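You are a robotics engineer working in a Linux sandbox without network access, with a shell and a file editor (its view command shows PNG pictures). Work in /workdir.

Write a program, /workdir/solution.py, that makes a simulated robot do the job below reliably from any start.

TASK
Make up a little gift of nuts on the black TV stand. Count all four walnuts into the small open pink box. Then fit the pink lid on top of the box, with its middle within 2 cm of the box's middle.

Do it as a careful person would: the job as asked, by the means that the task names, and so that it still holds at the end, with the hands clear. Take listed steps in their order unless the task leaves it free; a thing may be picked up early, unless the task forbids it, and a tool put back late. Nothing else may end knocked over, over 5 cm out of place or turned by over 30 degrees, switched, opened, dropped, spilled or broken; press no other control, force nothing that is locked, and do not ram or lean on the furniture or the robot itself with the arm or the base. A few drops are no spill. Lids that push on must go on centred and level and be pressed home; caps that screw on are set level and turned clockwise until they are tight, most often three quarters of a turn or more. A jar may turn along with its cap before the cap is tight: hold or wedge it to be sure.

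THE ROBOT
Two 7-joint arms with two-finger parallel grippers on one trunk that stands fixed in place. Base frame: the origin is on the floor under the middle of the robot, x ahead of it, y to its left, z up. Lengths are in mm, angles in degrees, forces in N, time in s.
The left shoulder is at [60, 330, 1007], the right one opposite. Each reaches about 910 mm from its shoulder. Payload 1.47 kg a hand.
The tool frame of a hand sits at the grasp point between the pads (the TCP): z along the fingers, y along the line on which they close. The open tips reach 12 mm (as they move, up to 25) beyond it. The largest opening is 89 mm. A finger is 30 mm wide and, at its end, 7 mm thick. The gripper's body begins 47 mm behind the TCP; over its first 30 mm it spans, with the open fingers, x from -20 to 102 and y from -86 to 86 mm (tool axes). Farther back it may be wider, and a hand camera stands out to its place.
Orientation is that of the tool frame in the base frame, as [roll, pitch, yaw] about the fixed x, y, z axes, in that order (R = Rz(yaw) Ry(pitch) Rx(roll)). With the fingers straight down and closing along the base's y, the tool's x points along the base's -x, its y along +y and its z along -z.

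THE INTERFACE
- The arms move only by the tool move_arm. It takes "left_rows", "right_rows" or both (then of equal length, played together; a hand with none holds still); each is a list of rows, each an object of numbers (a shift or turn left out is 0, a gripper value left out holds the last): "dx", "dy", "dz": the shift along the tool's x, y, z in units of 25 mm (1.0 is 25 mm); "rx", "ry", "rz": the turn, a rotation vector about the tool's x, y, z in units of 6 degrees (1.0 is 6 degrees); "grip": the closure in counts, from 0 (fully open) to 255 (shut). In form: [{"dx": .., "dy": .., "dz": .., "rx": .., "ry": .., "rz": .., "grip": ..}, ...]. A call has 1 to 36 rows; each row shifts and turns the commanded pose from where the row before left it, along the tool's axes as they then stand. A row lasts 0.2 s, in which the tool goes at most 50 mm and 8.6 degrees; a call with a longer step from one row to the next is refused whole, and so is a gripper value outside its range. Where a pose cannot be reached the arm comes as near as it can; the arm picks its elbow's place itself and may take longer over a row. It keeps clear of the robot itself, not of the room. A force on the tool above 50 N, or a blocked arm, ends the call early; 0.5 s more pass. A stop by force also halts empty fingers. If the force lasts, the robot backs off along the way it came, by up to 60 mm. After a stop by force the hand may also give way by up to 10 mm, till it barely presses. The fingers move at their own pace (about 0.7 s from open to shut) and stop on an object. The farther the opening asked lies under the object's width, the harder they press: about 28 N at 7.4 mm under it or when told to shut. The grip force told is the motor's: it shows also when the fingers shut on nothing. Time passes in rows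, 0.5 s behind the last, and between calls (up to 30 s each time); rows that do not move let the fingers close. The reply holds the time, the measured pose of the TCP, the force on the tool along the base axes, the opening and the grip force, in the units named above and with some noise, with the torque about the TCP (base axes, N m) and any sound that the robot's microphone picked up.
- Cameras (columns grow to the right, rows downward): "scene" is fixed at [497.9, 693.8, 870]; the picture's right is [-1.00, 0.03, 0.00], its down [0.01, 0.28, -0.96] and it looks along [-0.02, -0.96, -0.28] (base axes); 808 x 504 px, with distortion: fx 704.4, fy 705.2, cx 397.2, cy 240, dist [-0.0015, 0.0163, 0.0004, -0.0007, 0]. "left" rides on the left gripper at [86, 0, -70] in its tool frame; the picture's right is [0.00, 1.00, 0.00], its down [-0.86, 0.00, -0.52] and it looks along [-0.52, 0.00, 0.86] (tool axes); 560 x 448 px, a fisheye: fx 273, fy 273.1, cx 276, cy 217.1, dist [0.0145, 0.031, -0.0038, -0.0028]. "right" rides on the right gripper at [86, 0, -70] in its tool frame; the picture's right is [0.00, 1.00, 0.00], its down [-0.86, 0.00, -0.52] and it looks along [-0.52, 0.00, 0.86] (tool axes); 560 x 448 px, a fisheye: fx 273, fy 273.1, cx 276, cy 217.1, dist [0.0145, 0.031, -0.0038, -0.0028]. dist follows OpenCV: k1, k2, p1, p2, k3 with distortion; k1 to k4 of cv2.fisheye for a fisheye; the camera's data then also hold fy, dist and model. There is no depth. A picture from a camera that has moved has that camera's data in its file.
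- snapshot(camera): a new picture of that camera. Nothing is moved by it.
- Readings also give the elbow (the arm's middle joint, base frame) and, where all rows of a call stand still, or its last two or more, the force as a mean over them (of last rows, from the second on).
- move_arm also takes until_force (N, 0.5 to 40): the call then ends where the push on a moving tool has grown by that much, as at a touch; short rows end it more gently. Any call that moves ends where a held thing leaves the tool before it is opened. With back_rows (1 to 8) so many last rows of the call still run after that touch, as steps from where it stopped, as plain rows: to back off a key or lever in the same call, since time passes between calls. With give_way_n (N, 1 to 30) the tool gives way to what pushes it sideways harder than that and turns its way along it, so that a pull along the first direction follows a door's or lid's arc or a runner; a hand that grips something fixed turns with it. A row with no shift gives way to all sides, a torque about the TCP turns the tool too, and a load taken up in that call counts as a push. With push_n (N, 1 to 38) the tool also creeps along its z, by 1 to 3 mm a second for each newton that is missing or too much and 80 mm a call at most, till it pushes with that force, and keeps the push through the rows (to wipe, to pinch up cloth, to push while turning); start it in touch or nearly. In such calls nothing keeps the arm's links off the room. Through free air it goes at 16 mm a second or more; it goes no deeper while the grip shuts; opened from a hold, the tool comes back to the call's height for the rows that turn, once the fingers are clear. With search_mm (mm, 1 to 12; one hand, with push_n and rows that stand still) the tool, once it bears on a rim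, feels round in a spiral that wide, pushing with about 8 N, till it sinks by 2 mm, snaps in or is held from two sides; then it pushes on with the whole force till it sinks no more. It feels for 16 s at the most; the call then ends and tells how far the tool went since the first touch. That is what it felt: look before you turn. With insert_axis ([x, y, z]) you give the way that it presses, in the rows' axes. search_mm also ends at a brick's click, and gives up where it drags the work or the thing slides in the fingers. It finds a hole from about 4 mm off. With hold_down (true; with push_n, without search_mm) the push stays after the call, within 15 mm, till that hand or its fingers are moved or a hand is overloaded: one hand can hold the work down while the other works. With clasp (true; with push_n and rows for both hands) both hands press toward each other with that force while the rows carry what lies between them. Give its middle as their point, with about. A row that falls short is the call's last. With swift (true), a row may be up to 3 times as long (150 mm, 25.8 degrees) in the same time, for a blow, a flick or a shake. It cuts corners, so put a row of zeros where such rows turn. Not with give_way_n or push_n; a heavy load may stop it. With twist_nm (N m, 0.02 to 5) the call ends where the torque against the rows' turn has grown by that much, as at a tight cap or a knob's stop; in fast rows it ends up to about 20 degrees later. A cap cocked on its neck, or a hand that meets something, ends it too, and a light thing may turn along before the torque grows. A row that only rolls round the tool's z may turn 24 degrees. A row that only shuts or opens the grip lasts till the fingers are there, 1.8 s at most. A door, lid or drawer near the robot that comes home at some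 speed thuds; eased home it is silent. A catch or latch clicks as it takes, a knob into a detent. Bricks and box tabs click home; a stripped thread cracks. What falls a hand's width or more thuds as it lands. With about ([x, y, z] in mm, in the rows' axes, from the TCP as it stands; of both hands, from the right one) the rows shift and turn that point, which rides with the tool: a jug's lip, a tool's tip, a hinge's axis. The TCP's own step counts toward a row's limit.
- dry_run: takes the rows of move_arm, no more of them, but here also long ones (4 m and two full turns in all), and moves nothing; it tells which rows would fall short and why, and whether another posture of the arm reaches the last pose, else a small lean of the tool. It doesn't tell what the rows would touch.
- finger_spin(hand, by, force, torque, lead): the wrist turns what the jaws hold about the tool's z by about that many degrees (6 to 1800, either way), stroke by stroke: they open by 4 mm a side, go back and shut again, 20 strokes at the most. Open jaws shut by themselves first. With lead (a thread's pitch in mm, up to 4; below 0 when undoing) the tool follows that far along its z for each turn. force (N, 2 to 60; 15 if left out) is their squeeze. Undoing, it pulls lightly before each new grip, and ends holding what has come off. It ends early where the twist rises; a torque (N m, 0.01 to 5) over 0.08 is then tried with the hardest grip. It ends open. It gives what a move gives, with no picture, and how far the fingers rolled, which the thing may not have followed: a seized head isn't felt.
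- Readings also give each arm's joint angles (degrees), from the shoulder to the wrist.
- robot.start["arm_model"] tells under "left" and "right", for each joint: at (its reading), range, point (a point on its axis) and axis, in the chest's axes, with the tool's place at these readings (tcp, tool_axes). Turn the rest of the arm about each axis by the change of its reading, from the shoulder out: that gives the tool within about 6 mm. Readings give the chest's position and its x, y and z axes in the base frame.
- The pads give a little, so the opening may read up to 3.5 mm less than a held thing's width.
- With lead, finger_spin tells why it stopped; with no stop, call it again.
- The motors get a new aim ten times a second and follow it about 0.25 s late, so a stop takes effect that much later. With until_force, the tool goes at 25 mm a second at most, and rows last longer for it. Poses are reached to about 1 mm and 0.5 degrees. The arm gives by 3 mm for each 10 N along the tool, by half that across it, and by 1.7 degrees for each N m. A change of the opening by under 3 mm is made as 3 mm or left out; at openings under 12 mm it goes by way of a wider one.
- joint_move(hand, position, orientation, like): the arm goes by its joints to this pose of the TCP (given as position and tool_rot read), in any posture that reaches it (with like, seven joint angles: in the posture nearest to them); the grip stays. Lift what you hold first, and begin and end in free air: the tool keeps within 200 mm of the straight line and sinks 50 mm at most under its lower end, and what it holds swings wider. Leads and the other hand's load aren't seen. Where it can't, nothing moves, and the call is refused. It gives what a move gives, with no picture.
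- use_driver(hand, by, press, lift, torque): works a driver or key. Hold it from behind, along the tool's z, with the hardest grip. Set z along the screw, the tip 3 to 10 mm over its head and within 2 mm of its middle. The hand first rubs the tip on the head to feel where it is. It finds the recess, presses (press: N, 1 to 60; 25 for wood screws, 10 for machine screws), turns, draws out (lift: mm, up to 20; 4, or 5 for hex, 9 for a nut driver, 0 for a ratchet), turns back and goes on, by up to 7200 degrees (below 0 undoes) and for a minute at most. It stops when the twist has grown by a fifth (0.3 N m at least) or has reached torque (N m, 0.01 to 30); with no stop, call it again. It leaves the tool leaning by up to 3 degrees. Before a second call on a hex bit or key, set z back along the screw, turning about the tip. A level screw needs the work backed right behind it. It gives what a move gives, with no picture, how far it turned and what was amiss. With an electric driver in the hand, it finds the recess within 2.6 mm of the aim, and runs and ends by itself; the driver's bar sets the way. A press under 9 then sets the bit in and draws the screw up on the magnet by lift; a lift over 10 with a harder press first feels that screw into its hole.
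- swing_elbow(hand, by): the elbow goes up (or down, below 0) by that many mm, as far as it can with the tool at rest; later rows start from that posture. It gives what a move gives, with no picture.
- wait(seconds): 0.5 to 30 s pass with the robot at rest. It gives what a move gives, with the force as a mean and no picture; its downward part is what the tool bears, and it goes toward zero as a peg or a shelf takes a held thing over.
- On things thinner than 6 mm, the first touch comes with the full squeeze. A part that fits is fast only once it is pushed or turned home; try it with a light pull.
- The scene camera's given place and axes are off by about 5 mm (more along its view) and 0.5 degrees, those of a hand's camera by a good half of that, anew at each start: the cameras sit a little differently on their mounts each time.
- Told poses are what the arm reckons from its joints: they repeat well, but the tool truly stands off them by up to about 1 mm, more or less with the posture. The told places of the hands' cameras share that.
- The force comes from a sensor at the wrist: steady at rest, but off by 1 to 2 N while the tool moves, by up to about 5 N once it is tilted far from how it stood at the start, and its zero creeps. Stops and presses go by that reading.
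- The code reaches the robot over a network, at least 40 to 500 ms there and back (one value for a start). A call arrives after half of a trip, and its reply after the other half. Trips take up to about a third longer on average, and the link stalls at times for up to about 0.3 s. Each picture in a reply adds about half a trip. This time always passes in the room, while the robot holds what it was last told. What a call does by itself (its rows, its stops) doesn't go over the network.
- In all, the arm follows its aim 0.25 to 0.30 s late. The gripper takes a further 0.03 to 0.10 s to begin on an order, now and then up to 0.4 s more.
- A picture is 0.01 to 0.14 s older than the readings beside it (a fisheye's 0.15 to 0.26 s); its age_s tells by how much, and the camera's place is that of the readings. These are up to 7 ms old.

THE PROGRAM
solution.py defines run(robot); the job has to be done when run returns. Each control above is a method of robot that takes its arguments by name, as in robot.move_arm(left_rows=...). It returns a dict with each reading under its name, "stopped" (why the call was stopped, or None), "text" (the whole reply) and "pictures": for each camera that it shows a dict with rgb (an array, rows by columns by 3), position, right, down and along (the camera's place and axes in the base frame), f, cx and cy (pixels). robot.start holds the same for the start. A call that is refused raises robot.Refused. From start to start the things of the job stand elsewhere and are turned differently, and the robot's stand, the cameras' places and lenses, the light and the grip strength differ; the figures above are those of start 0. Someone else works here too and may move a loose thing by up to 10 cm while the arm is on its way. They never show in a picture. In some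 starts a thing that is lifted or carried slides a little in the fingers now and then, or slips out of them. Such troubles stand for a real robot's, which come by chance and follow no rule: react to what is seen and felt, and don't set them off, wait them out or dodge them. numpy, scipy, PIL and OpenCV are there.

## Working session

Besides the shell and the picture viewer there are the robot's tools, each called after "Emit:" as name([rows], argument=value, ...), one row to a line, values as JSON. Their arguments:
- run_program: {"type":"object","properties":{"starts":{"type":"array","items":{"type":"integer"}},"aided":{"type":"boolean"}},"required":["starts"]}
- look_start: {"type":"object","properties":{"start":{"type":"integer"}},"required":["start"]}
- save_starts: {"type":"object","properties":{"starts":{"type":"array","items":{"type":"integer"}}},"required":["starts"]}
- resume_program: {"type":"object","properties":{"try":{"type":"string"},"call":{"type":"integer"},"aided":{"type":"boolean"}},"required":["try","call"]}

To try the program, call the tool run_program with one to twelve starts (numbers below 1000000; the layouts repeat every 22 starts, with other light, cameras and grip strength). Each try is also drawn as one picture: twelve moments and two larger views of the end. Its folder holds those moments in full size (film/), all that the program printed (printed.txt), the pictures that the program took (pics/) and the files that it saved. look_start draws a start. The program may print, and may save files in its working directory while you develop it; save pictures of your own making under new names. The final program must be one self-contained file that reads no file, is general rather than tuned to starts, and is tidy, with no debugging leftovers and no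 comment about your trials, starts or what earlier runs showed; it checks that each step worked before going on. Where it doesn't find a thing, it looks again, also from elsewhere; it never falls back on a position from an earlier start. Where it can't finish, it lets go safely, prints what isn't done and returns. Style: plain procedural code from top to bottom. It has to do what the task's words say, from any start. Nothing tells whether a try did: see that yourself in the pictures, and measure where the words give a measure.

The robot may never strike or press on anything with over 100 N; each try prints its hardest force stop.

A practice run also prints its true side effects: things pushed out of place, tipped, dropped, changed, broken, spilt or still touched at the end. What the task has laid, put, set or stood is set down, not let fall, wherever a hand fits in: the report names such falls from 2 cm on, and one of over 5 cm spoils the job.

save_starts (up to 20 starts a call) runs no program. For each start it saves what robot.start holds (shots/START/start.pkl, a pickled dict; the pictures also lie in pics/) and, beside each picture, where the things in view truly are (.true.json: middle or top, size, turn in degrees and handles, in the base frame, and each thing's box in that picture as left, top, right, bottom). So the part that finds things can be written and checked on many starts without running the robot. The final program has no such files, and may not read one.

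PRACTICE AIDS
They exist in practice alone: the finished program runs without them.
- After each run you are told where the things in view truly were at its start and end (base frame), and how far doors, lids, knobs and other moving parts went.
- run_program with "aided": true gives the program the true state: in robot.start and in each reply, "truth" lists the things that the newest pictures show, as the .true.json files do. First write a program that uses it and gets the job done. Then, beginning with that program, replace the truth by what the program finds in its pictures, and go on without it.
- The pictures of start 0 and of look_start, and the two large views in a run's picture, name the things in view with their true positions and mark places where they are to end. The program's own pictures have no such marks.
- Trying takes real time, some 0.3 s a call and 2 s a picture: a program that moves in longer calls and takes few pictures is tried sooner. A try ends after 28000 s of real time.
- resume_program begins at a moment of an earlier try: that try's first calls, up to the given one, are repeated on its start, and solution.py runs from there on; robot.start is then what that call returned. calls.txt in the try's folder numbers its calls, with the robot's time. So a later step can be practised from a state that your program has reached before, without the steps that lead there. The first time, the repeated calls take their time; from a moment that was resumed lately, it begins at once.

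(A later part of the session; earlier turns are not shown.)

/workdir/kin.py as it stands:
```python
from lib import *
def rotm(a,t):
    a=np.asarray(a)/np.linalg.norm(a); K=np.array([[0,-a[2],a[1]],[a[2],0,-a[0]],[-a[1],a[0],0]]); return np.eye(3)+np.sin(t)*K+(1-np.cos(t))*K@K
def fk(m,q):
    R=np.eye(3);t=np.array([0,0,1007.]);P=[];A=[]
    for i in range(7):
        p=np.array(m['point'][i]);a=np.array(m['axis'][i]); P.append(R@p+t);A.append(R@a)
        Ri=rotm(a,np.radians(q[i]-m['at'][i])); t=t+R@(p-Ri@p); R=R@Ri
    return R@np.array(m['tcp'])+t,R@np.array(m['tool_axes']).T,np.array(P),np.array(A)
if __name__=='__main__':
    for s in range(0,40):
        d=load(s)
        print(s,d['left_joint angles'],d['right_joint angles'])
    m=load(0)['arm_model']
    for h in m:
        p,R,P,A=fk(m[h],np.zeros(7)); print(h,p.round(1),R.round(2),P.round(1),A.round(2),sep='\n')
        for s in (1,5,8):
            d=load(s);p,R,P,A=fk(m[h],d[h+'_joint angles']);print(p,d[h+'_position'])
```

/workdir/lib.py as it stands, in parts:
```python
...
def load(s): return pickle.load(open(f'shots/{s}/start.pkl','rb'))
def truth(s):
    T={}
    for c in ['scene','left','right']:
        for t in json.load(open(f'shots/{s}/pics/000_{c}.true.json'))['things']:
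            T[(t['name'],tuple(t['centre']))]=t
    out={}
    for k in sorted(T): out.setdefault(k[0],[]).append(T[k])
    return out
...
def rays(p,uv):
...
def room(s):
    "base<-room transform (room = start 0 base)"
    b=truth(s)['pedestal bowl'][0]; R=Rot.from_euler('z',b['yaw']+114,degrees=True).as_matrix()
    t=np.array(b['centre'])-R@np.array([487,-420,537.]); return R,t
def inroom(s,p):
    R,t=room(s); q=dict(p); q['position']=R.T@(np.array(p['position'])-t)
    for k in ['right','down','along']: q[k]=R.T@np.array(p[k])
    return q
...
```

View /workdir/m1.png

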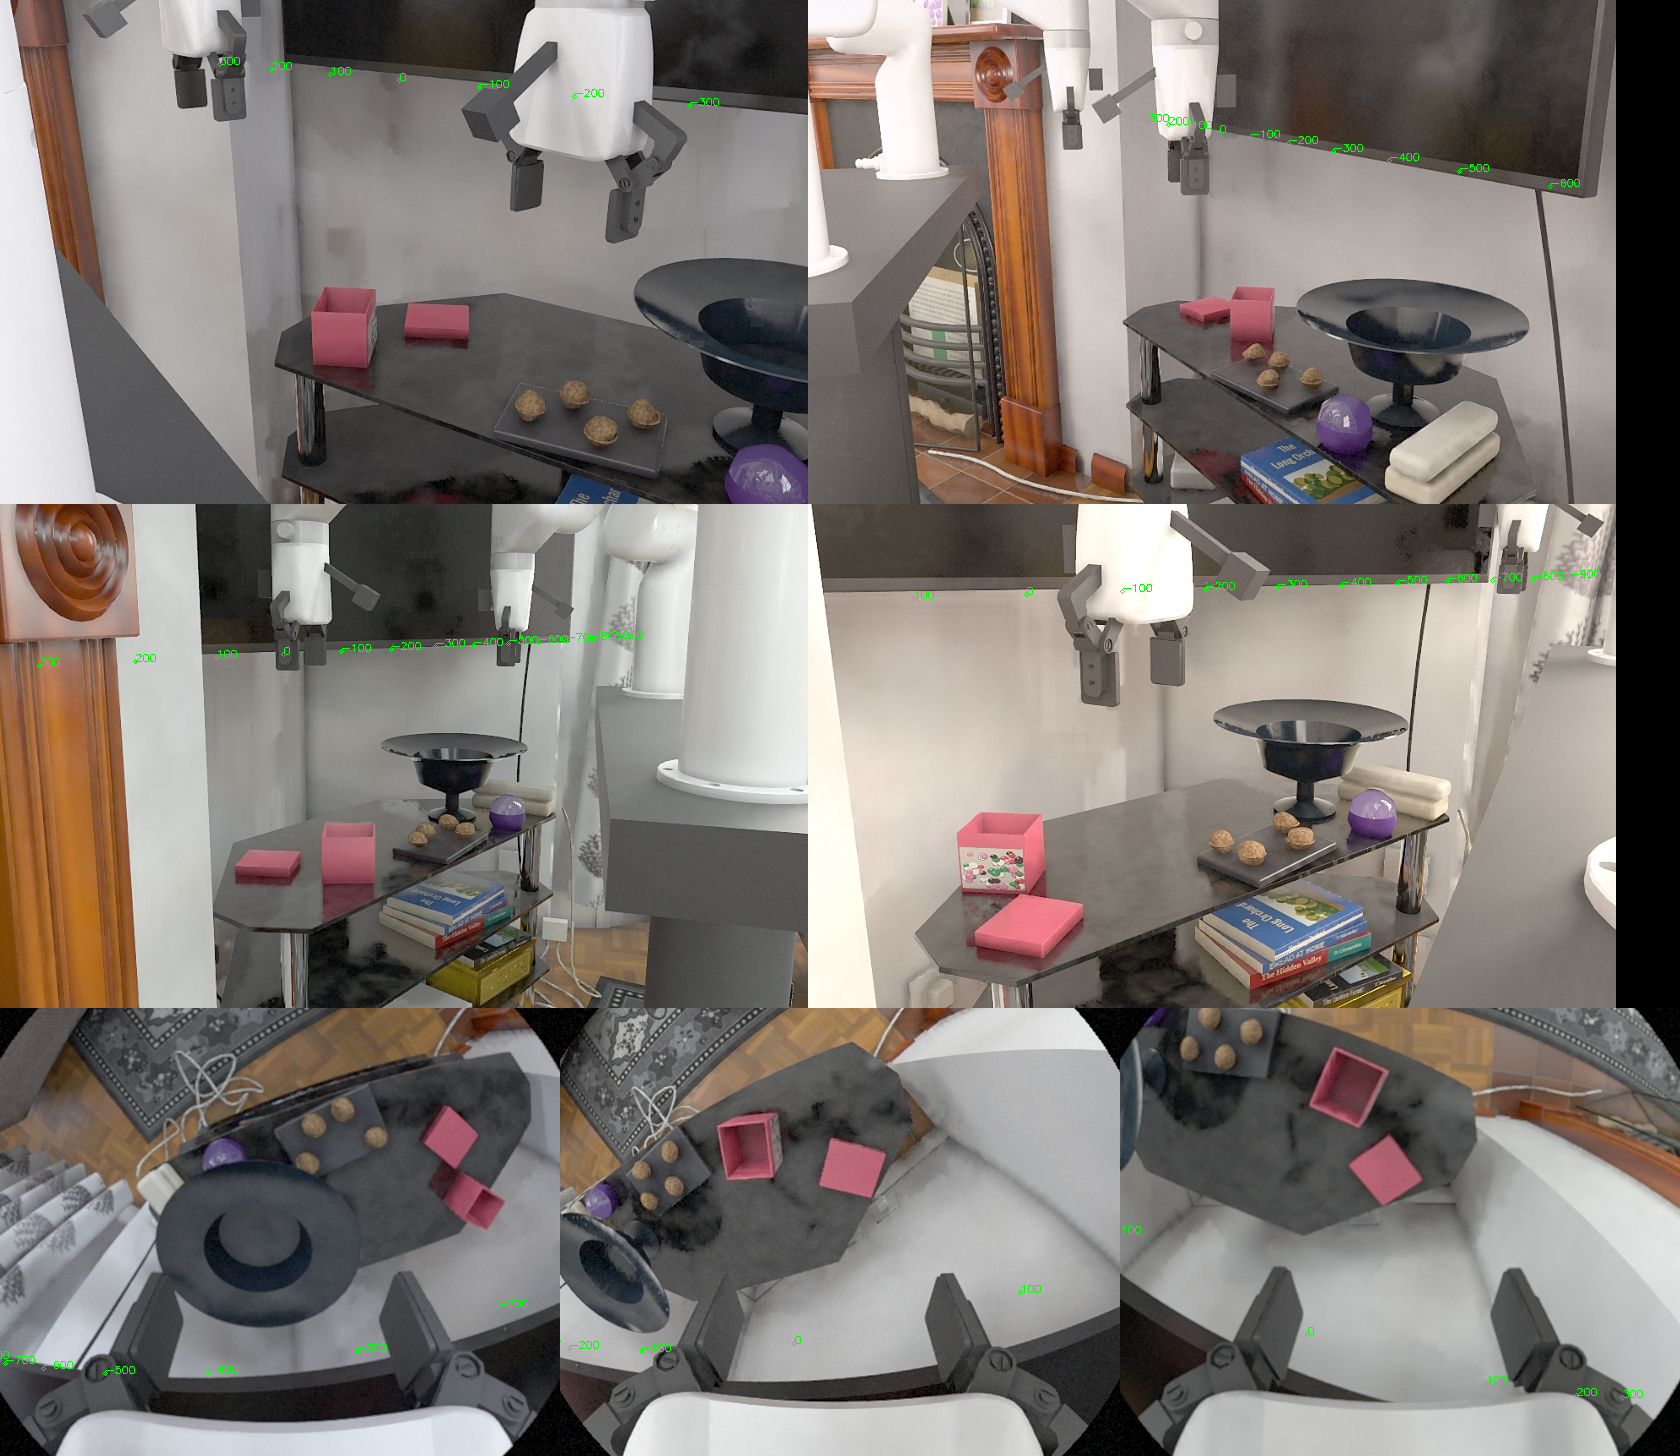

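```bash
cd /workdir; cat > t3.py <<'E'
from lib import *
from PIL import Image
k=504/448
obs=[(1,(252,56)),(1,(715,100)),(4,(205,91)),(4,(500,88)),(2,(272,533-448)),(2,(715,610-448)),(3,(428,963-896)),(3,(715,970-896)),(5,(365,565-448)),(5,(690,622-448)),(8,(20,974-896)),(8,(540,966-896)),(21,(180,1030-896)),(21,(500,1020-896))]
from scipy.optimize import least_squares
L=[]
for s,uv in obs:
    p=inroom(s,load(s)['pictures']['scene']); L.append((p['position'],rays(p,np.array(uv)*k)))
for s,c,uv in [(2,'right',(250,371)),(2,'right',(430,354)),(2,'right',(555,315)),(9,'left',(200,373)),(9,'left',(340,366)),(9,'left',(555,307)),(0,'left',(2,267)),(0,'left',(180,372))]:
    p=inroom(s,load(s)['pictures'][c]); L.append((p['position'],rays(p,np.array(uv))))
def res(x):
    a=np.array([x[0],0,x[1]]);d=np.array([np.cos(x[2]),np.sin(x[2]),0]); o=[]
    for P,r in L:
        n=np.cross(d,P-a); n/=np.linalg.norm(n); o.append(704*n@r)
    return o
r=least_squares(res,(700,800,1.)); print(r.x[:2],np.degrees(r.x[2]),np.round(r.fun))
x=r.x
n=np.array([np.sin(x[2]),-np.cos(x[2])])
for s in range(22):
    R,t=room(s); T=truth(s); d=load(s)
    f=lambda c:round(float(((R.T@(np.array(c)-t))[:2]-[x[0],0])@n))
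    print(s,'behind TV plane: box',f(T['bead box'][0]['centre']),'lid',f(T['bead box lid'][0]['centre']),'nuts',[f(w['centre']) for w in T['walnut']],'hands',f(d['left_position']),f(d['right_position']),'bowl',f(T['pedestal bowl'][0]['centre']))
E
python3 t3.py
```

```text
[724.98404319 810.87604019] 57.21942530847792 [  1.   1.   1.   2.  -6.   6.  -4.   3.  -4.  -4.   6.   0.   1.  -2.
 -11.  22.  32. -17.  -6.  10. -19.   5.]
0 behind TV plane: box -120 lid -29 nuts [-118, -57, -122, -70] hands -96 -218 bowl 27
1 behind TV plane: box -135 lid 8 nuts [-123, -118, -70, -57] hands -308 -236 bowl 27
2 behind TV plane: box 68 lid -58 nuts [-136, -118, -82, -57] hands -165 -124 bowl 27
3 behind TV plane: box -14 lid -90 nuts [-122, -117, -70, -57] hands -315 -231 bowl 27
4 behind TV plane: box -136 lid 13 nuts [-124, -119, -70, -58] hands -357 -148 bowl 27
5 behind TV plane: box -20 lid -45 nuts [-118, -91, -70, -57] hands -306 -270 bowl 27
6 behind TV plane: box -130 lid 10 nuts [-123, -117, -70, -57] hands -323 -253 bowl 27
7 behind TV plane: box -171 lid 53 nuts [-123, -118, -70, -57] hands -179 -224 bowl 27
8 behind TV plane: box 6 lid -131 nuts [-118, -57, -122, -73] hands -306 -108 bowl 27
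9 behind TV plane: box -101 lid -18 nuts [-131, -119, -70, -58] hands -80 -209 bowl 27
10 behind TV plane: box -143 lid -6 nuts [-118, -57, -112, -70] hands -180 -149 bowl 27
11 behind TV plane: box -96 lid -134 nuts [-138, -119, -70, -58] hands -255 -111 bowl 27
12 behind TV plane: box -123 lid 23 nuts [-140, -119, -70, -58] hands -334 -215 bowl 27
13 behind TV plane: box -5 lid -57 nuts [-122, -117, -70, -57] hands -307 -100 bowl 27
14 behind TV plane: box -143 lid -9 nuts [-111, -117, -70, -57] hands -374 -167 bowl 27
15 behind TV plane: box 1 lid -144 nuts [-133, -118, -70, -57] hands -311 -175 bowl 27
16 behind TV plane: box -7 lid -67 nuts [-123, -118, -70, -57] hands -305 -172 bowl 27
17 behind TV plane: box -141 lid -43 nuts [-130, -117, -70, -57] hands -286 -200 bowl 27
18 behind TV plane: box -18 lid -126 nuts [-143, -118, -70, -58] hands -284 -242 bowl 27
19 behind TV plane: box -5 lid -138 nuts [-111, -118, -70, -58] hands -159 -141 bowl 27
20 behind TV plane: box -136 lid 42 nuts [-108, -118, -70, -58] hands -292 -153 bowl 27
21 behind TV plane: box -96 lid 19 nuts [-118, -57, -70, -97] hands -138 -145 bowl 27
```

```bash
cd /workdir; cat > base.py <<'E'
import numpy as np, pickle
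from scipy.spatial.transform import Rotation as Rot
ST={}
def note(r,tag=''):
    ST.update({k:v for k,v in r.items() if k not in('pictures',)})
    return r
def pose(h):
    return np.array(ST[h+'_position'],float),Rot.from_euler('xyz',ST[h+'_tool_rot'],degrees=True).as_matrix()
def ori(yaw,tilt=0,lean=None):
    "x axis heading yaw; hand leans (wrist side) toward heading lean"
    c,s=np.cos(np.radians(yaw)),np.sin(np.radians(yaw))
    R=np.array([[c,s,0],[s,-c,0],[0,0,-1.]])
    if lean is None: lean=yaw+180
    a=np.radians(lean); return Rot.from_rotvec(np.radians(tilt)*np.array([-np.sin(a),np.cos(a),0])).as_matrix()@R
def mkrows(p,R,way,mm,deg):
    rows=[]
    for q,Q in way:
        q=np.array(q,float);w=Rot.from_matrix(R.T@Q).as_rotvec()
        n=int(max(1,np.ceil(np.linalg.norm(q-p)/mm),np.ceil(np.degrees(np.linalg.norm(w))/deg)))
        d=(q-p)/n; S=Rot.from_rotvec(w/n).as_matrix()
        for i in range(n):
            t=R.T@d/25; r=np.degrees(w/n)/6
            rows.append(dict(zip(['dx','dy','dz','rx','ry','rz'],map(float,[*t,*r])))); R=R@S
        p=q
    return rows
def show(h,tag,r):
    print(tag,'t',r['time_s'],r[h+'_position'],r[h+'_tool_rot'],'F',r[h+'_wrist_force'],'T',r[h+'_torque'],'gap',r[h+'_finger_gap'],r[h+'_finger_force'],'q',r[h+'_joint angles'],r['stopped'],list(r.get('pictures',{})))
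def go(robot,h,way,mm=35,deg=7,tag='',**k):
    rows=mkrows(*pose(h),way,mm,deg)
    for i in range(0,len(rows),36):
        r=note(robot.move_arm(**{h+'_rows':rows[i:i+36]},**k)); show(h,tag,r)
        if r['stopped']: break
    return r
def grip(robot,h,g,n=1):
    r=note(robot.move_arm(**{h+'_rows':[{'grip':g}]*n})); show(h,'grip %s'%g,r); return r
def snap(robot,c):
    r=note(robot.snapshot(camera=c)); return r
def things(name): return [t for t in ST['truth'] if t['name']==name]
def tell(*names):
    for t in ST.get('truth',[]):
        if t['name'] in names: print('   ',t['name'],t['centre'],t['yaw'],t['tilt'],t['foot_top_z'])
E
cat > e1.py <<'E'
def run(robot):
    note(robot.start); print(type(ST['truth']),str(ST['truth'])[:300])
    h='left'
    box=np.array([523,127,498.]); lid=np.array([460,237,468.])
    p,R=pose(h)
    r=go(robot,h,[((400,237,700),ori(180))],tag='a'); print(r['text']); print(r.keys())
    for y in (135,90,45,14):
        go(robot,h,[((400,237,700),ori(y))],tag='turn')
    for g in (30,60,100,140,180,220,255,0): grip(robot,h,g)
    snap(robot,'left')
    go(robot,h,[((460,237,560),ori(14))],tag='above'); snap(robot,'left')
    go(robot,h,[((460,237,482),ori(14))],mm=15,tag='down',until_force=6); snap(robot,'left')
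    grip(robot,h,255); snap(robot,'left')
    go(robot,h,[((460,237,600),ori(14))],mm=20,tag='up'); snap(robot,'left');snap(robot,'scene');tell('bead box lid')
    go(robot,h,[((420,170,750),ori(14)),((420,170,750),ori(90,0)),((420,120,800),ori(90,-70))],tag='show');
    snap(robot,'scene');snap(robot,'right');tell('bead box lid')
    go(robot,h,[((420,170,750),ori(90,0)),((420,170,700),ori(17)),((523,127,590),ori(17))],tag='over');snap(robot,'left');snap(robot,'scene');tell('bead box lid','bead box')
    go(robot,h,[((523,127,560),ori(17))],tag='near');snap(robot,'left');snap(robot,'scene');tell('bead box lid','bead box')
    r=go(robot,h,[((523,127,535),ori(17))],mm=2,tag='seat',until_force=6);print(r['text']);snap(robot,'left');snap(robot,'scene');tell('bead box lid','bead box')
    grip(robot,h,0)
    go(robot,h,[((523,127,600),ori(17))],tag='off');snap(robot,'left');snap(robot,'scene');tell('bead box lid','bead box')
E
cat base.py e1.py > solution.py
```

```text
(no output)
```

Emit:
run_program(starts=[11], aided=true)

```text
start 11: the program ran to its end; ended at 34 s after 39 calls; force stops 0; side effects: none; picture: runs/003_start11/film.png
truly, at the start (base frame, mm): walnut middle [608.0, -85.0, 487.0], turned -135.0 degrees; bead box middle [523.0, 127.0, 498.0], turned -163.0 degrees; walnut middle [544.0, -78.0, 487.0], turned -135.0 degrees; walnut middle [580.0, -14.0, 487.0], turned -135.0 degrees; walnut middle [513.0, -27.0, 487.0], turned -37.0 degrees; bead box lid middle [460.0, 237.0, 468.0], turned -166.0 degrees; pedestal bowl middle [712.0, -164.0, 537.0], turned -69.0 degrees; glass paperweight middle [604.0, -222.0, 491.0], turned -69.0 degrees; old telephone handset middle [693.0, -310.0, 504.0], turned -57.0 degrees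; tablet case middle [562.0, -39.0, 466.0], turned -61.0 degrees; slim telephone middle [693.0, -310.0, 475.0], turned -57.0 degrees
truly, at the end (base frame, mm): walnut middle [608.0, -85.0, 487.0], turned -135.0 degrees; bead box middle [523.0, 127.0, 498.0], turned -163.0 degrees; walnut middle [544.0, -78.0, 487.0], turned -135.0 degrees; walnut middle [580.0, -14.0, 487.0], turned -135.0 degrees; walnut middle [513.0, -27.0, 487.0], turned -37.0 degrees; bead box lid middle [460.0, 237.0, 468.0], turned -166.0 degrees; pedestal bowl middle [712.0, -164.0, 537.0], turned -69.0 degrees; glass paperweight middle [604.0, -222.0, 491.0], turned -69.0 degrees; tablet case middle [562.0, -39.0, 466.0], turned -61.0 degrees; old telephone handset middle [693.0, -310.0, 504.0], turned -57.0 degrees; slim telephone middle [693.0, -310.0, 475.0], turned -57.0 degrees
box [523.0, 127.0, 498.0] -163.0 0 [460.0, 536.0]
    bead box lid [460.0, 237.0, 468.0] -166.0 0 [460.0, 476.0]
near t 27.6 [360.3, 182.8, 702.1] [176.3, -0.9, 106.7] F [0.0, -0.1, 0.1] T [0.01, 0.01, 0.0] gap 0.0 22.3 q [-35.2, 28.2, 50.6, 150.2, -72.7, 25.2, -171.7] stopped in row 2 (left hand): the arm was blocked (forearm on something outside); the commanded pose is now the measured one []
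    bead box [523.0, 127.0, 498.0] -163.0 0 [460.0, 536.0]
    bead box lid [460.0, 237.0, 468.0] -166.0 0 [460.0, 476.0]
seat t 30.4 [356.9, 175.0, 696.8] [175.9, -1.4, 103.1] F [0.2, 0.2, -0.1] T [-0.03, 0.03, 0.0] gap 0.0 22.8 q [-32.4, 29.6, 49.5, 149.4, -75.4, 26.0, -171.4] stopped in row 7 (left hand): the arm was blocked (forearm on something outside); the commanded pose is now the measured one []
time_s: 30.4
left_position: [356.9, 175.0, 696.8]
left_tool_rot: [175.9, -1.4, 103.1]
left_wrist_force: [0.2, 0.2, -0.1]
left_torque: [-0.03, 0.03, 0.0]
left_finger_gap: 0.0
left_finger_force: 22.8
left_joint angles: [-32.4, 29.6, 49.5, 149.4, -75.4, 26.0, -171.4]
left_elbow: [228.8, 389.9, 1244.9]
right_position: [575.1, -185.6, 856.9]
right_tool_rot: [-180.0, 0.0, -180.0]
right_wrist_force: [0.2, 0.1, 0.0]
right_torque: [-0.01, 0.03, 0.0]
right_finger_gap: 88.7
right_finger_force: 0.2
right_joint angles: [-38.8, 37.4, 63.6, 108.4, -39.1, 59.4, -138.4]
right_elbow: [243.1, -416.1, 1226.0]
left joints allow a turn about the tool's z of: [0.0, -360.0]
the left forearm leant on something, up to 59 N
chest position: [0.1, 0.1, 1007.1]
chest axes: [[1.0, 0.0, 0.0], [0.0, 1.0, 0.0], [0.0, 0.0, 1.0]]
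hardest press of base, trunk or arm so far: 63 N
stops so far: 10
stopped in row 7 (left hand): the arm was blocked (forearm on something outside); the commanded pose is now the measured one
    bead box [523.0, 127.0, 498.0] -163.0 0 [460.0, 536.0]
    bead box lid [460.0, 237.0, 468.0] -166.0 0 [460.0, 476.0]
grip 0 t 32.2 [357.0, 175.2, 696.9] [175.9, -1.4, 103.1] F [0.3, 0.1, -0.1] T [-0.02, 0.04, 0.0] gap 88.7 0.0 q [-32.5, 29.6, 49.5, 149.4, -75.4, 26.0, -171.4] None []
off t 34.0 [358.6, 173.9, 694.7] [175.5, -2.0, 99.8] F [0.1, 0.1, 0.2] T [-0.02, 0.03, -0.01] gap 88.7 0.1 q [-27.9, 28.1, 45.5, 149.1, -74.7, 24.1, -174.3] stopped in row 2 (left hand): the arm was blocked (forearm on something outside); the commanded pose is now the measured one []
    bead box [523.0, 127.0, 498.0] -163.0 0 [460.0, 536.0]
    bead box lid [460.0, 237.0, 468.0] -166.0 0 [460.0, 476.0]
```

```bash
cd /workdir; ls runs/003_start11 runs/003_start11/*/; cut -c1-330 runs/003_start11/printed.txt | head -60; cat runs/003_start11/calls.txt | head -8 | cut -c1-200
```

```text
runs/003_start11:
calls.txt
film
film.png
pics
printed.txt
solution.py

runs/003_start11/film/:
00_0s.png
01_6s.png
02_12s.png
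03_18s.png
04_23s.png
05_25s.png
06_25s.png
07_26s.png
08_28s.png
09_31s.png
10_34s.png
11_34s.png

runs/003_start11/pics/:
000_left.json
000_left.png
000_right.json
000_right.png
000_scene.json
000_scene.png
016_left.json
016_left.png
019_left.json
019_left.png
021_left.json
021_left.png
023_left.json
023_left.png
025_left.json
025_left.png
026_scene.json
026_scene.png
028_scene.json
028_scene.png
029_right.json
029_right.png
031_left.json
031_left.png
032_scene.json
032_scene.png
034_left.json
034_left.png
035_scene.json
035_scene.png
037_left.json
037_left.png
038_scene.json
038_scene.png
041_left.json
041_left.png
042_scene.json
042_scene.png
<class 'list'> [{'name': 'walnut', 'centre': [608.0, -85.0, 487.0], 'size': [36.0, 31.0, 30.0], 'yaw': -135.0, 'tilt': 0, 'foot_top_z': [472.0, 502.0]}, {'name': 'bead box', 'centre': [523.0, 127.0, 498.0], 'size': [82.0, 72.0, 76.0], 'yaw': -163.0, 'tilt': 0, 'foot_top_z': [460.0, 536.0]}, {'name': 'walnut', 'cen
a t 1.4 [400.7, 237.3, 699.6] [180.0, -0.1, 179.9] F [0.2, 0.0, -0.1] T [-0.01, 0.04, 0.0] gap 88.7 0.1 q [26.6, 18.3, -8.4, 151.5, 14.1, 10.9, -175.3] None []
time_s: 1.4
left_position: [400.7, 237.3, 699.6]
left_tool_rot: [180.0, -0.1, 179.9]
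left_wrist_force: [0.2, 0.0, -0.1]
left_torque: [-0.01, 0.04, 0.0]
left_finger_gap: 88.7
left_finger_force: 0.1
left_joint angles: [26.6, 18.3, -8.4, 151.5, 14.1, 10.9, -175.3]
left_elbow: [190.0, 273.9, 1269.1]
right_position: [575.3, -186.8, 856.7]
right_tool_rot: [-180.0, 0.1, -180.0]
right_wrist_force: [0.1, -0.1, -0.2]
right_torque: [0.02, 0.01, 0.0]
right_finger_gap: 88.7
right_finger_force: 0.0
right_joint angles: [-38.9, 37.3, 63.6, 108.5, -39.1, 59.4, -138.4]
right_elbow: [241.9, -416.9, 1226.0]
left joints allow a turn about the tool's z of: [60.0, -360.0]
chest position: [0.2, 0.1, 1007.1]
chest axes: [[1.0, 0.0, -0.0001], [0.0, 1.0, 0.0], [0.0001, 0.0, 1.0]]
dict_keys(['stopped', 'text', 'time_s', 'left_position', 'left_tool_rot', 'left_wrist_force', 'left_torque', 'left_finger_gap', 'left_finger_force', 'left_joint angles', 'left_elbow', 'right_position', 'right_tool_rot', 'right_wrist_force', 'right_torque', 'right_finger_gap', 'right_finger_force', 'right_joint angles', 'right_el
turn t 3.6 [399.2, 236.6, 700.3] [179.6, 0.0, 135.0] F [0.0, -0.2, 0.3] T [0.02, 0.0, 0.0] gap 88.7 0.0 q [-25.1, 22.5, 31.7, 149.0, -47.0, 16.4, -174.6] None []
turn t 4.6 [396.2, 235.9, 700.4] [180.0, 0.2, 130.4] F [0.0, -0.1, 0.0] T [0.01, 0.0, -0.01] gap 88.7 0.0 q [-31.5, 24.2, 37.2, 148.8, -52.2, 18.1, -175.6] stopped in row 3 (left hand): the arm was blocked (forearm on something outside); the commanded pose is now the measured one []
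turn t 6.3 [386.9, 223.0, 702.9] [179.7, 0.0, 128.4] F [0.3, -0.2, 0.2] T [0.04, 0.04, 0.0] gap 88.7 0.1 q [-32.0, 23.8, 40.0, 149.7, -54.2, 18.9, -173.5] stopped in row 2 (left hand): the arm was blocked (forearm on something outside); the commanded pose is now the measured one []
turn t 7.2 [384.2, 221.7, 703.2] [179.7, 0.0, 124.2] F [0.2, 0.1, 0.1] T [0.0, 0.04, 0.01] gap 88.7 0.0 q [-35.4, 25.1, 43.3, 149.6, -57.2, 20.4, -175.3] stopped in row 2 (left hand): the arm was blocked (forearm on something outside); the commanded pose is now the measured one []
grip 30 t 8.2 [384.4, 221.6, 703.4] [179.7, 0.0, 124.0] F [0.1, 0.1, 0.1] T [-0.01, 0.03, 0.01] gap 78.9 0.0 q [-35.4, 25.1, 43.4, 149.5, -57.1, 20.5, -175.5] None []
grip 60 t 9.2 [384.3, 221.8, 703.3] [179.8, -0.1, 124.4] F [0.2, 0.2, 0.2] T [-0.03, 0.04, 0.01] gap 68.0 0.0 q [-35.4, 25.1, 43.4, 149.5, -57.0, 20.6, -175.3] None []
grip 100 t 10.2 [384.2, 221.8, 703.4] [179.8, -0.1, 124.2] F [0.3, 0.1, 0.0] T [-0.01, 0.05, 0.01] gap 54.1 0.0 q [-35.5, 25.1, 43.5, 149.5, -56.9, 20.7, -175.6] None []
grip 140 t 11.2 [384.1, 221.8, 703.4] [179.8, -0.2, 124.1] F [0.2, 0.2, 0.0] T [-0.02, 0.04, 0.01] gap 40.1 0.0 q [-35.6, 25.1, 43.6, 149.5, -56.8, 20.8, -175.8] None []
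grip 180 t 12.2 [384.9, 222.1, 703.6] [179.7, 0.0, 124.4] F [0.3, 0.0, 0.1] T [0.0, 0.04, 0.0] gap 25.8 0.0 q [-35.5, 25.1, 43.3, 149.5, -57.0, 20.5, -175.4] None []
grip 220 t 13.2 [384.8, 222.2, 703.6] [179.7, -0.1, 124.2] F [0.2, 0.0, 0.2] T [-0.01, 0.03, 0.0] gap 11.9 0.0 q [-35.5, 25.1, 43.4, 149.5, -56.9, 20.6, -175.6] None []
grip 255 t 14.2 [384.7, 222.3, 703.6] [179.8, -0.2, 124.1] F [0.2, 0.0, 0.2] T [-0.01, 0.02, 0.0] gap 0.0 22.5 q [-35.6, 25.1, 43.5, 149.5, -56.8, 20.7, -175.8] None []
grip 0 t 15.6 [386.0, 222.5, 703.7] [179.5, 0.2, 124.2] F [0.2, -0.1, 0.2] T [0.01, 0.03, 0.0] gap 88.7 0.1 q [-35.4, 24.9, 43.1, 149.6, -57.4, 20.1, -175.2] None []
above t 17.7 [377.4, 212.6, 704.7] [178.6, -0.2, 121.4] F [0.0, 0.0, 0.1] T [0.01, 0.0, 0.0] gap 88.7 0.0 q [-35.3, 24.9, 45.1, 150.2, -60.9, 21.0, -172.7] stopped in row 2 (left hand): the arm was blocked (forearm on something outside); the commanded pose is now the measured one []
down t 19.9 [372.2, 207.5, 698.4] [177.7, -0.5, 116.6] F [0.4, -0.1, 0.0] T [0.02, 0.06, 0.0] gap 88.7 0.1 q [-32.3, 25.7, 42.9, 150.1, -66.2, 20.7, -171.6] stopped in row 2 (left hand): the arm was blocked (forearm on something outside); the commanded pose is now the measured one []
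grip 255 t 21.4 [372.1, 207.6, 698.4] [177.7, -0.4, 116.7] F [0.3, -0.2, 0.0] T [0.03, 0.05, 0.0] gap 0.0 22.9 q [-32.4, 25.7, 42.9, 150.2, -66.1, 20.7, -171.6] None []
up t 22.5 [373.4, 207.7, 695.3] [177.6, -0.5, 113.1] F [0.1, -0.1, 0.0] T [0.01, 0.01, 0.0] gap 0.0 23.1 q [-32.3, 26.8, 42.6, 149.5, -68.1, 20.9, -173.9] stopped in row 2 (left hand): the arm was blocked (forearm on something outside); the commanded pose is now the measured one []
    bead box lid [460.0, 237.0, 468.0] -166.0 0 [460.0, 476.0]
show t 24.5 [364.6, 194.8, 698.3] [176.9, -0.6, 110.6] F [0.1, -0.3, 0.0] T [0.04, 0.02, 0.0] gap 0.0 23.1 q [-32.9, 26.8, 45.8, 150.3, -70.4, 22.3, -171.7] stopped in row 2 (left hand): the arm was blocked (forearm on something outside); the commanded pose is now the measured one []
    bead box lid [460.0, 237.0, 468.0] -166.0 0 [460.0, 476.0]
over t 25.7 [366.4, 190.7, 702.4] [176.9, -0.5, 108.5] F [-0.1, -0.2, 0.1] T [0.02, 0.0, 0.0] gap 0.0 22.9 q [-36.5, 28.2, 50.0, 149.9, -70.9, 24.5, -173.5] stopped in row 1 (left hand): the arm was blocked (forearm on something outside); the commanded pose is now the measured one []
    bead box [523.0, 127.0, 498.0] -163.0 0 [460.0, 536.0]
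    bead box lid [460.0, 237.0, 468.0] -166.0 0 [460.0, 476.0]
near t 27.6 [360.3, 182.8, 702.1] [176.3, -0.9, 106.7] F [0.0, -0.1, 0.1] T [0.01, 0.01, 0.0] gap 0.0 22.3 q [-35.2, 28.2, 50.6, 150.2, -72.7, 25.2, -171.7] stopped in row 2 (left hand): the arm was blocked (forearm on something outside); the commanded pose is now the measured one []
    bead box [523.0, 127.0, 498.0] -163.0 0 [460.0, 536.0]
    bead box lid [460.0, 237.0, 468.0] -166.0 0 [460.0, 476.0]
seat t 30.4 [356.9, 175.0, 696.8] [175.9, -1.4, 103.1] F [0.2, 0.2, -0.1] T [-0.03, 0.03, 0.0] gap 0.0 22.8 q [-32.4, 29.6, 49.5, 149.4, -75.4, 26.0, -171.4] stopped in row 7 (left hand): the arm was blocked (forearm on something outside); the commanded pose is now the measured one []
time_s: 30.4
left_position: [356.9, 175.0, 696.8]
left_tool_rot: [175.9, -1.4, 103.1]
left_wrist_force: [0.2, 0.2, -0.1]
left_torque: [-0.03, 0.03, 0.0]
left_finger_gap: 0.0
left_finger_force: 22.8
left_joint angles: [-32.4, 29.6, 49.5, 149.4, -75.4, 26.0, -171.4]
left_elbow: [228.8, 389.9, 1244.9]
right_position: [575.1, -185.6, 856.9]
right_tool_rot: [-180.0, 0.0, -180.0]
1 1.4 s move_arm
2 3.6 s move_arm
3 4.6 s move_arm
4 6.3 s move_arm
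5 7.2 s move_arm
6 8.2 s move_arm
7 9.2 s move_arm
8 10.2 s move_arm
```

View /workdir/runs/003_start11/film.png

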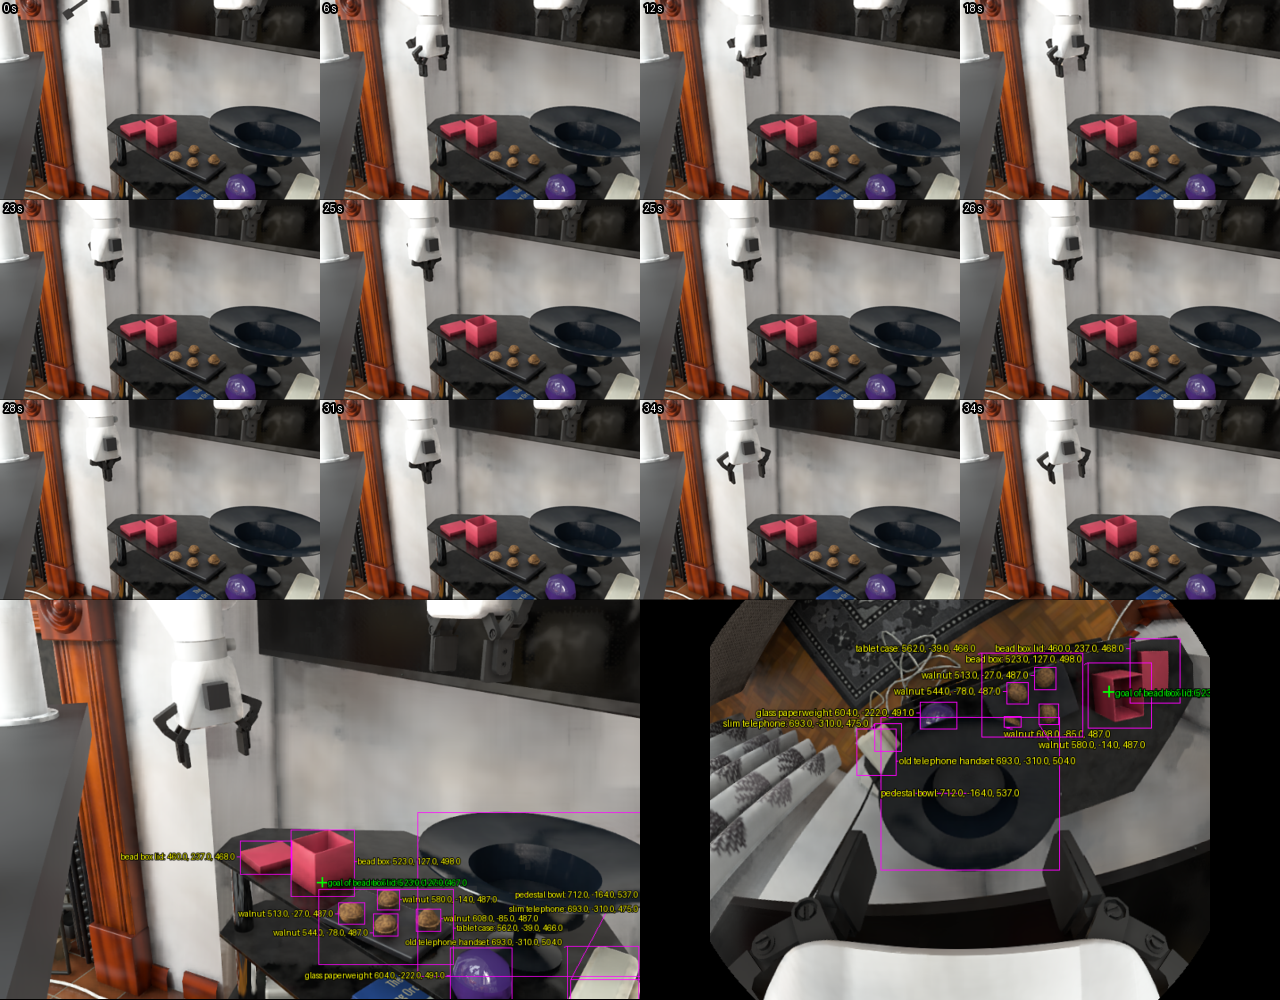

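```bash
cd /workdir; cat > t4.py <<'E'
from lib import *
from PIL import Image
ims=[]
for s in [5,25,20,14]:
    p=load(s)['pictures']['scene']; im=(255*(p['rgb']/255.)**0.8).astype(np.uint8).copy(); ims.append(im)
Image.fromarray(np.vstack([np.hstack(ims[:2]),np.hstack(ims[2:])])).save('m1.png')
E
python3 t4.py
cat > t5.py <<'E'
from kin import *
d=load(11); m=d['arm_model']['left']
def jac(m,q):
    p,R,P,A=fk(m,q); return p,R,np.vstack([np.cross(A,p-P).T,A.T])
q=np.array(d['left_joint angles']); p0,R0,_=jac(m,q); p1=np.array([400.7,237.3,699.6])
for i in range(1,61):
    for k in range(2):
        p,R,J=jac(m,q); e=np.r_[p0+(p1-p0)*i/60-p,Rot.from_matrix(R0@R.T).as_rotvec()]
        q=q+np.degrees(np.linalg.pinv(J)@e)
print(q.round(1),fk(m,q)[2][3])
R,t=room(11)
for q in ([-31.5, 24.2, 37.2, 148.8, -52.2, 18.1, -175.6],[-35.4, 25.1, 43.3, 149.6, -57.2, 20.4, -175.3],[-35.2, 28.2, 50.6, 150.2, -72.7, 25.2, -171.7],[-25.1, 22.5, 31.7, 149.0, -47.0, 16.4, -174.6]):
    p,Rr,P,A=fk(m,q); print(((P[2:]-t)@R).round().tolist(),(A[3]@R).round(2))
E
python3 t5.py
```

```text
[  32.2   18.7  -12.6  151.2   20.9   11.2 -180.4] [ 186.61119139  263.82653053 1268.16314157]
[[492.0, 362.0, 1274.0], [522.0, 323.0, 1257.0], [559.0, 162.0, 947.0], [559.0, 162.0, 947.0], [547.0, 87.0, 850.0]] [ 0.72  0.65 -0.25]
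[[498.0, 370.0, 1272.0], [526.0, 328.0, 1256.0], [547.0, 158.0, 950.0], [547.0, 158.0, 950.0], [527.0, 84.0, 853.0]] [ 0.73  0.61 -0.29]
[[512.0, 367.0, 1265.0], [534.0, 322.0, 1249.0], [513.0, 139.0, 950.0], [513.0, 139.0, 950.0], [474.0, 77.0, 851.0]] [ 0.78  0.51 -0.37]
[[481.0, 352.0, 1278.0], [510.0, 312.0, 1261.0], [555.0, 160.0, 947.0], [555.0, 160.0, 947.0], [548.0, 85.0, 850.0]] [ 0.75  0.63 -0.2 ]
```

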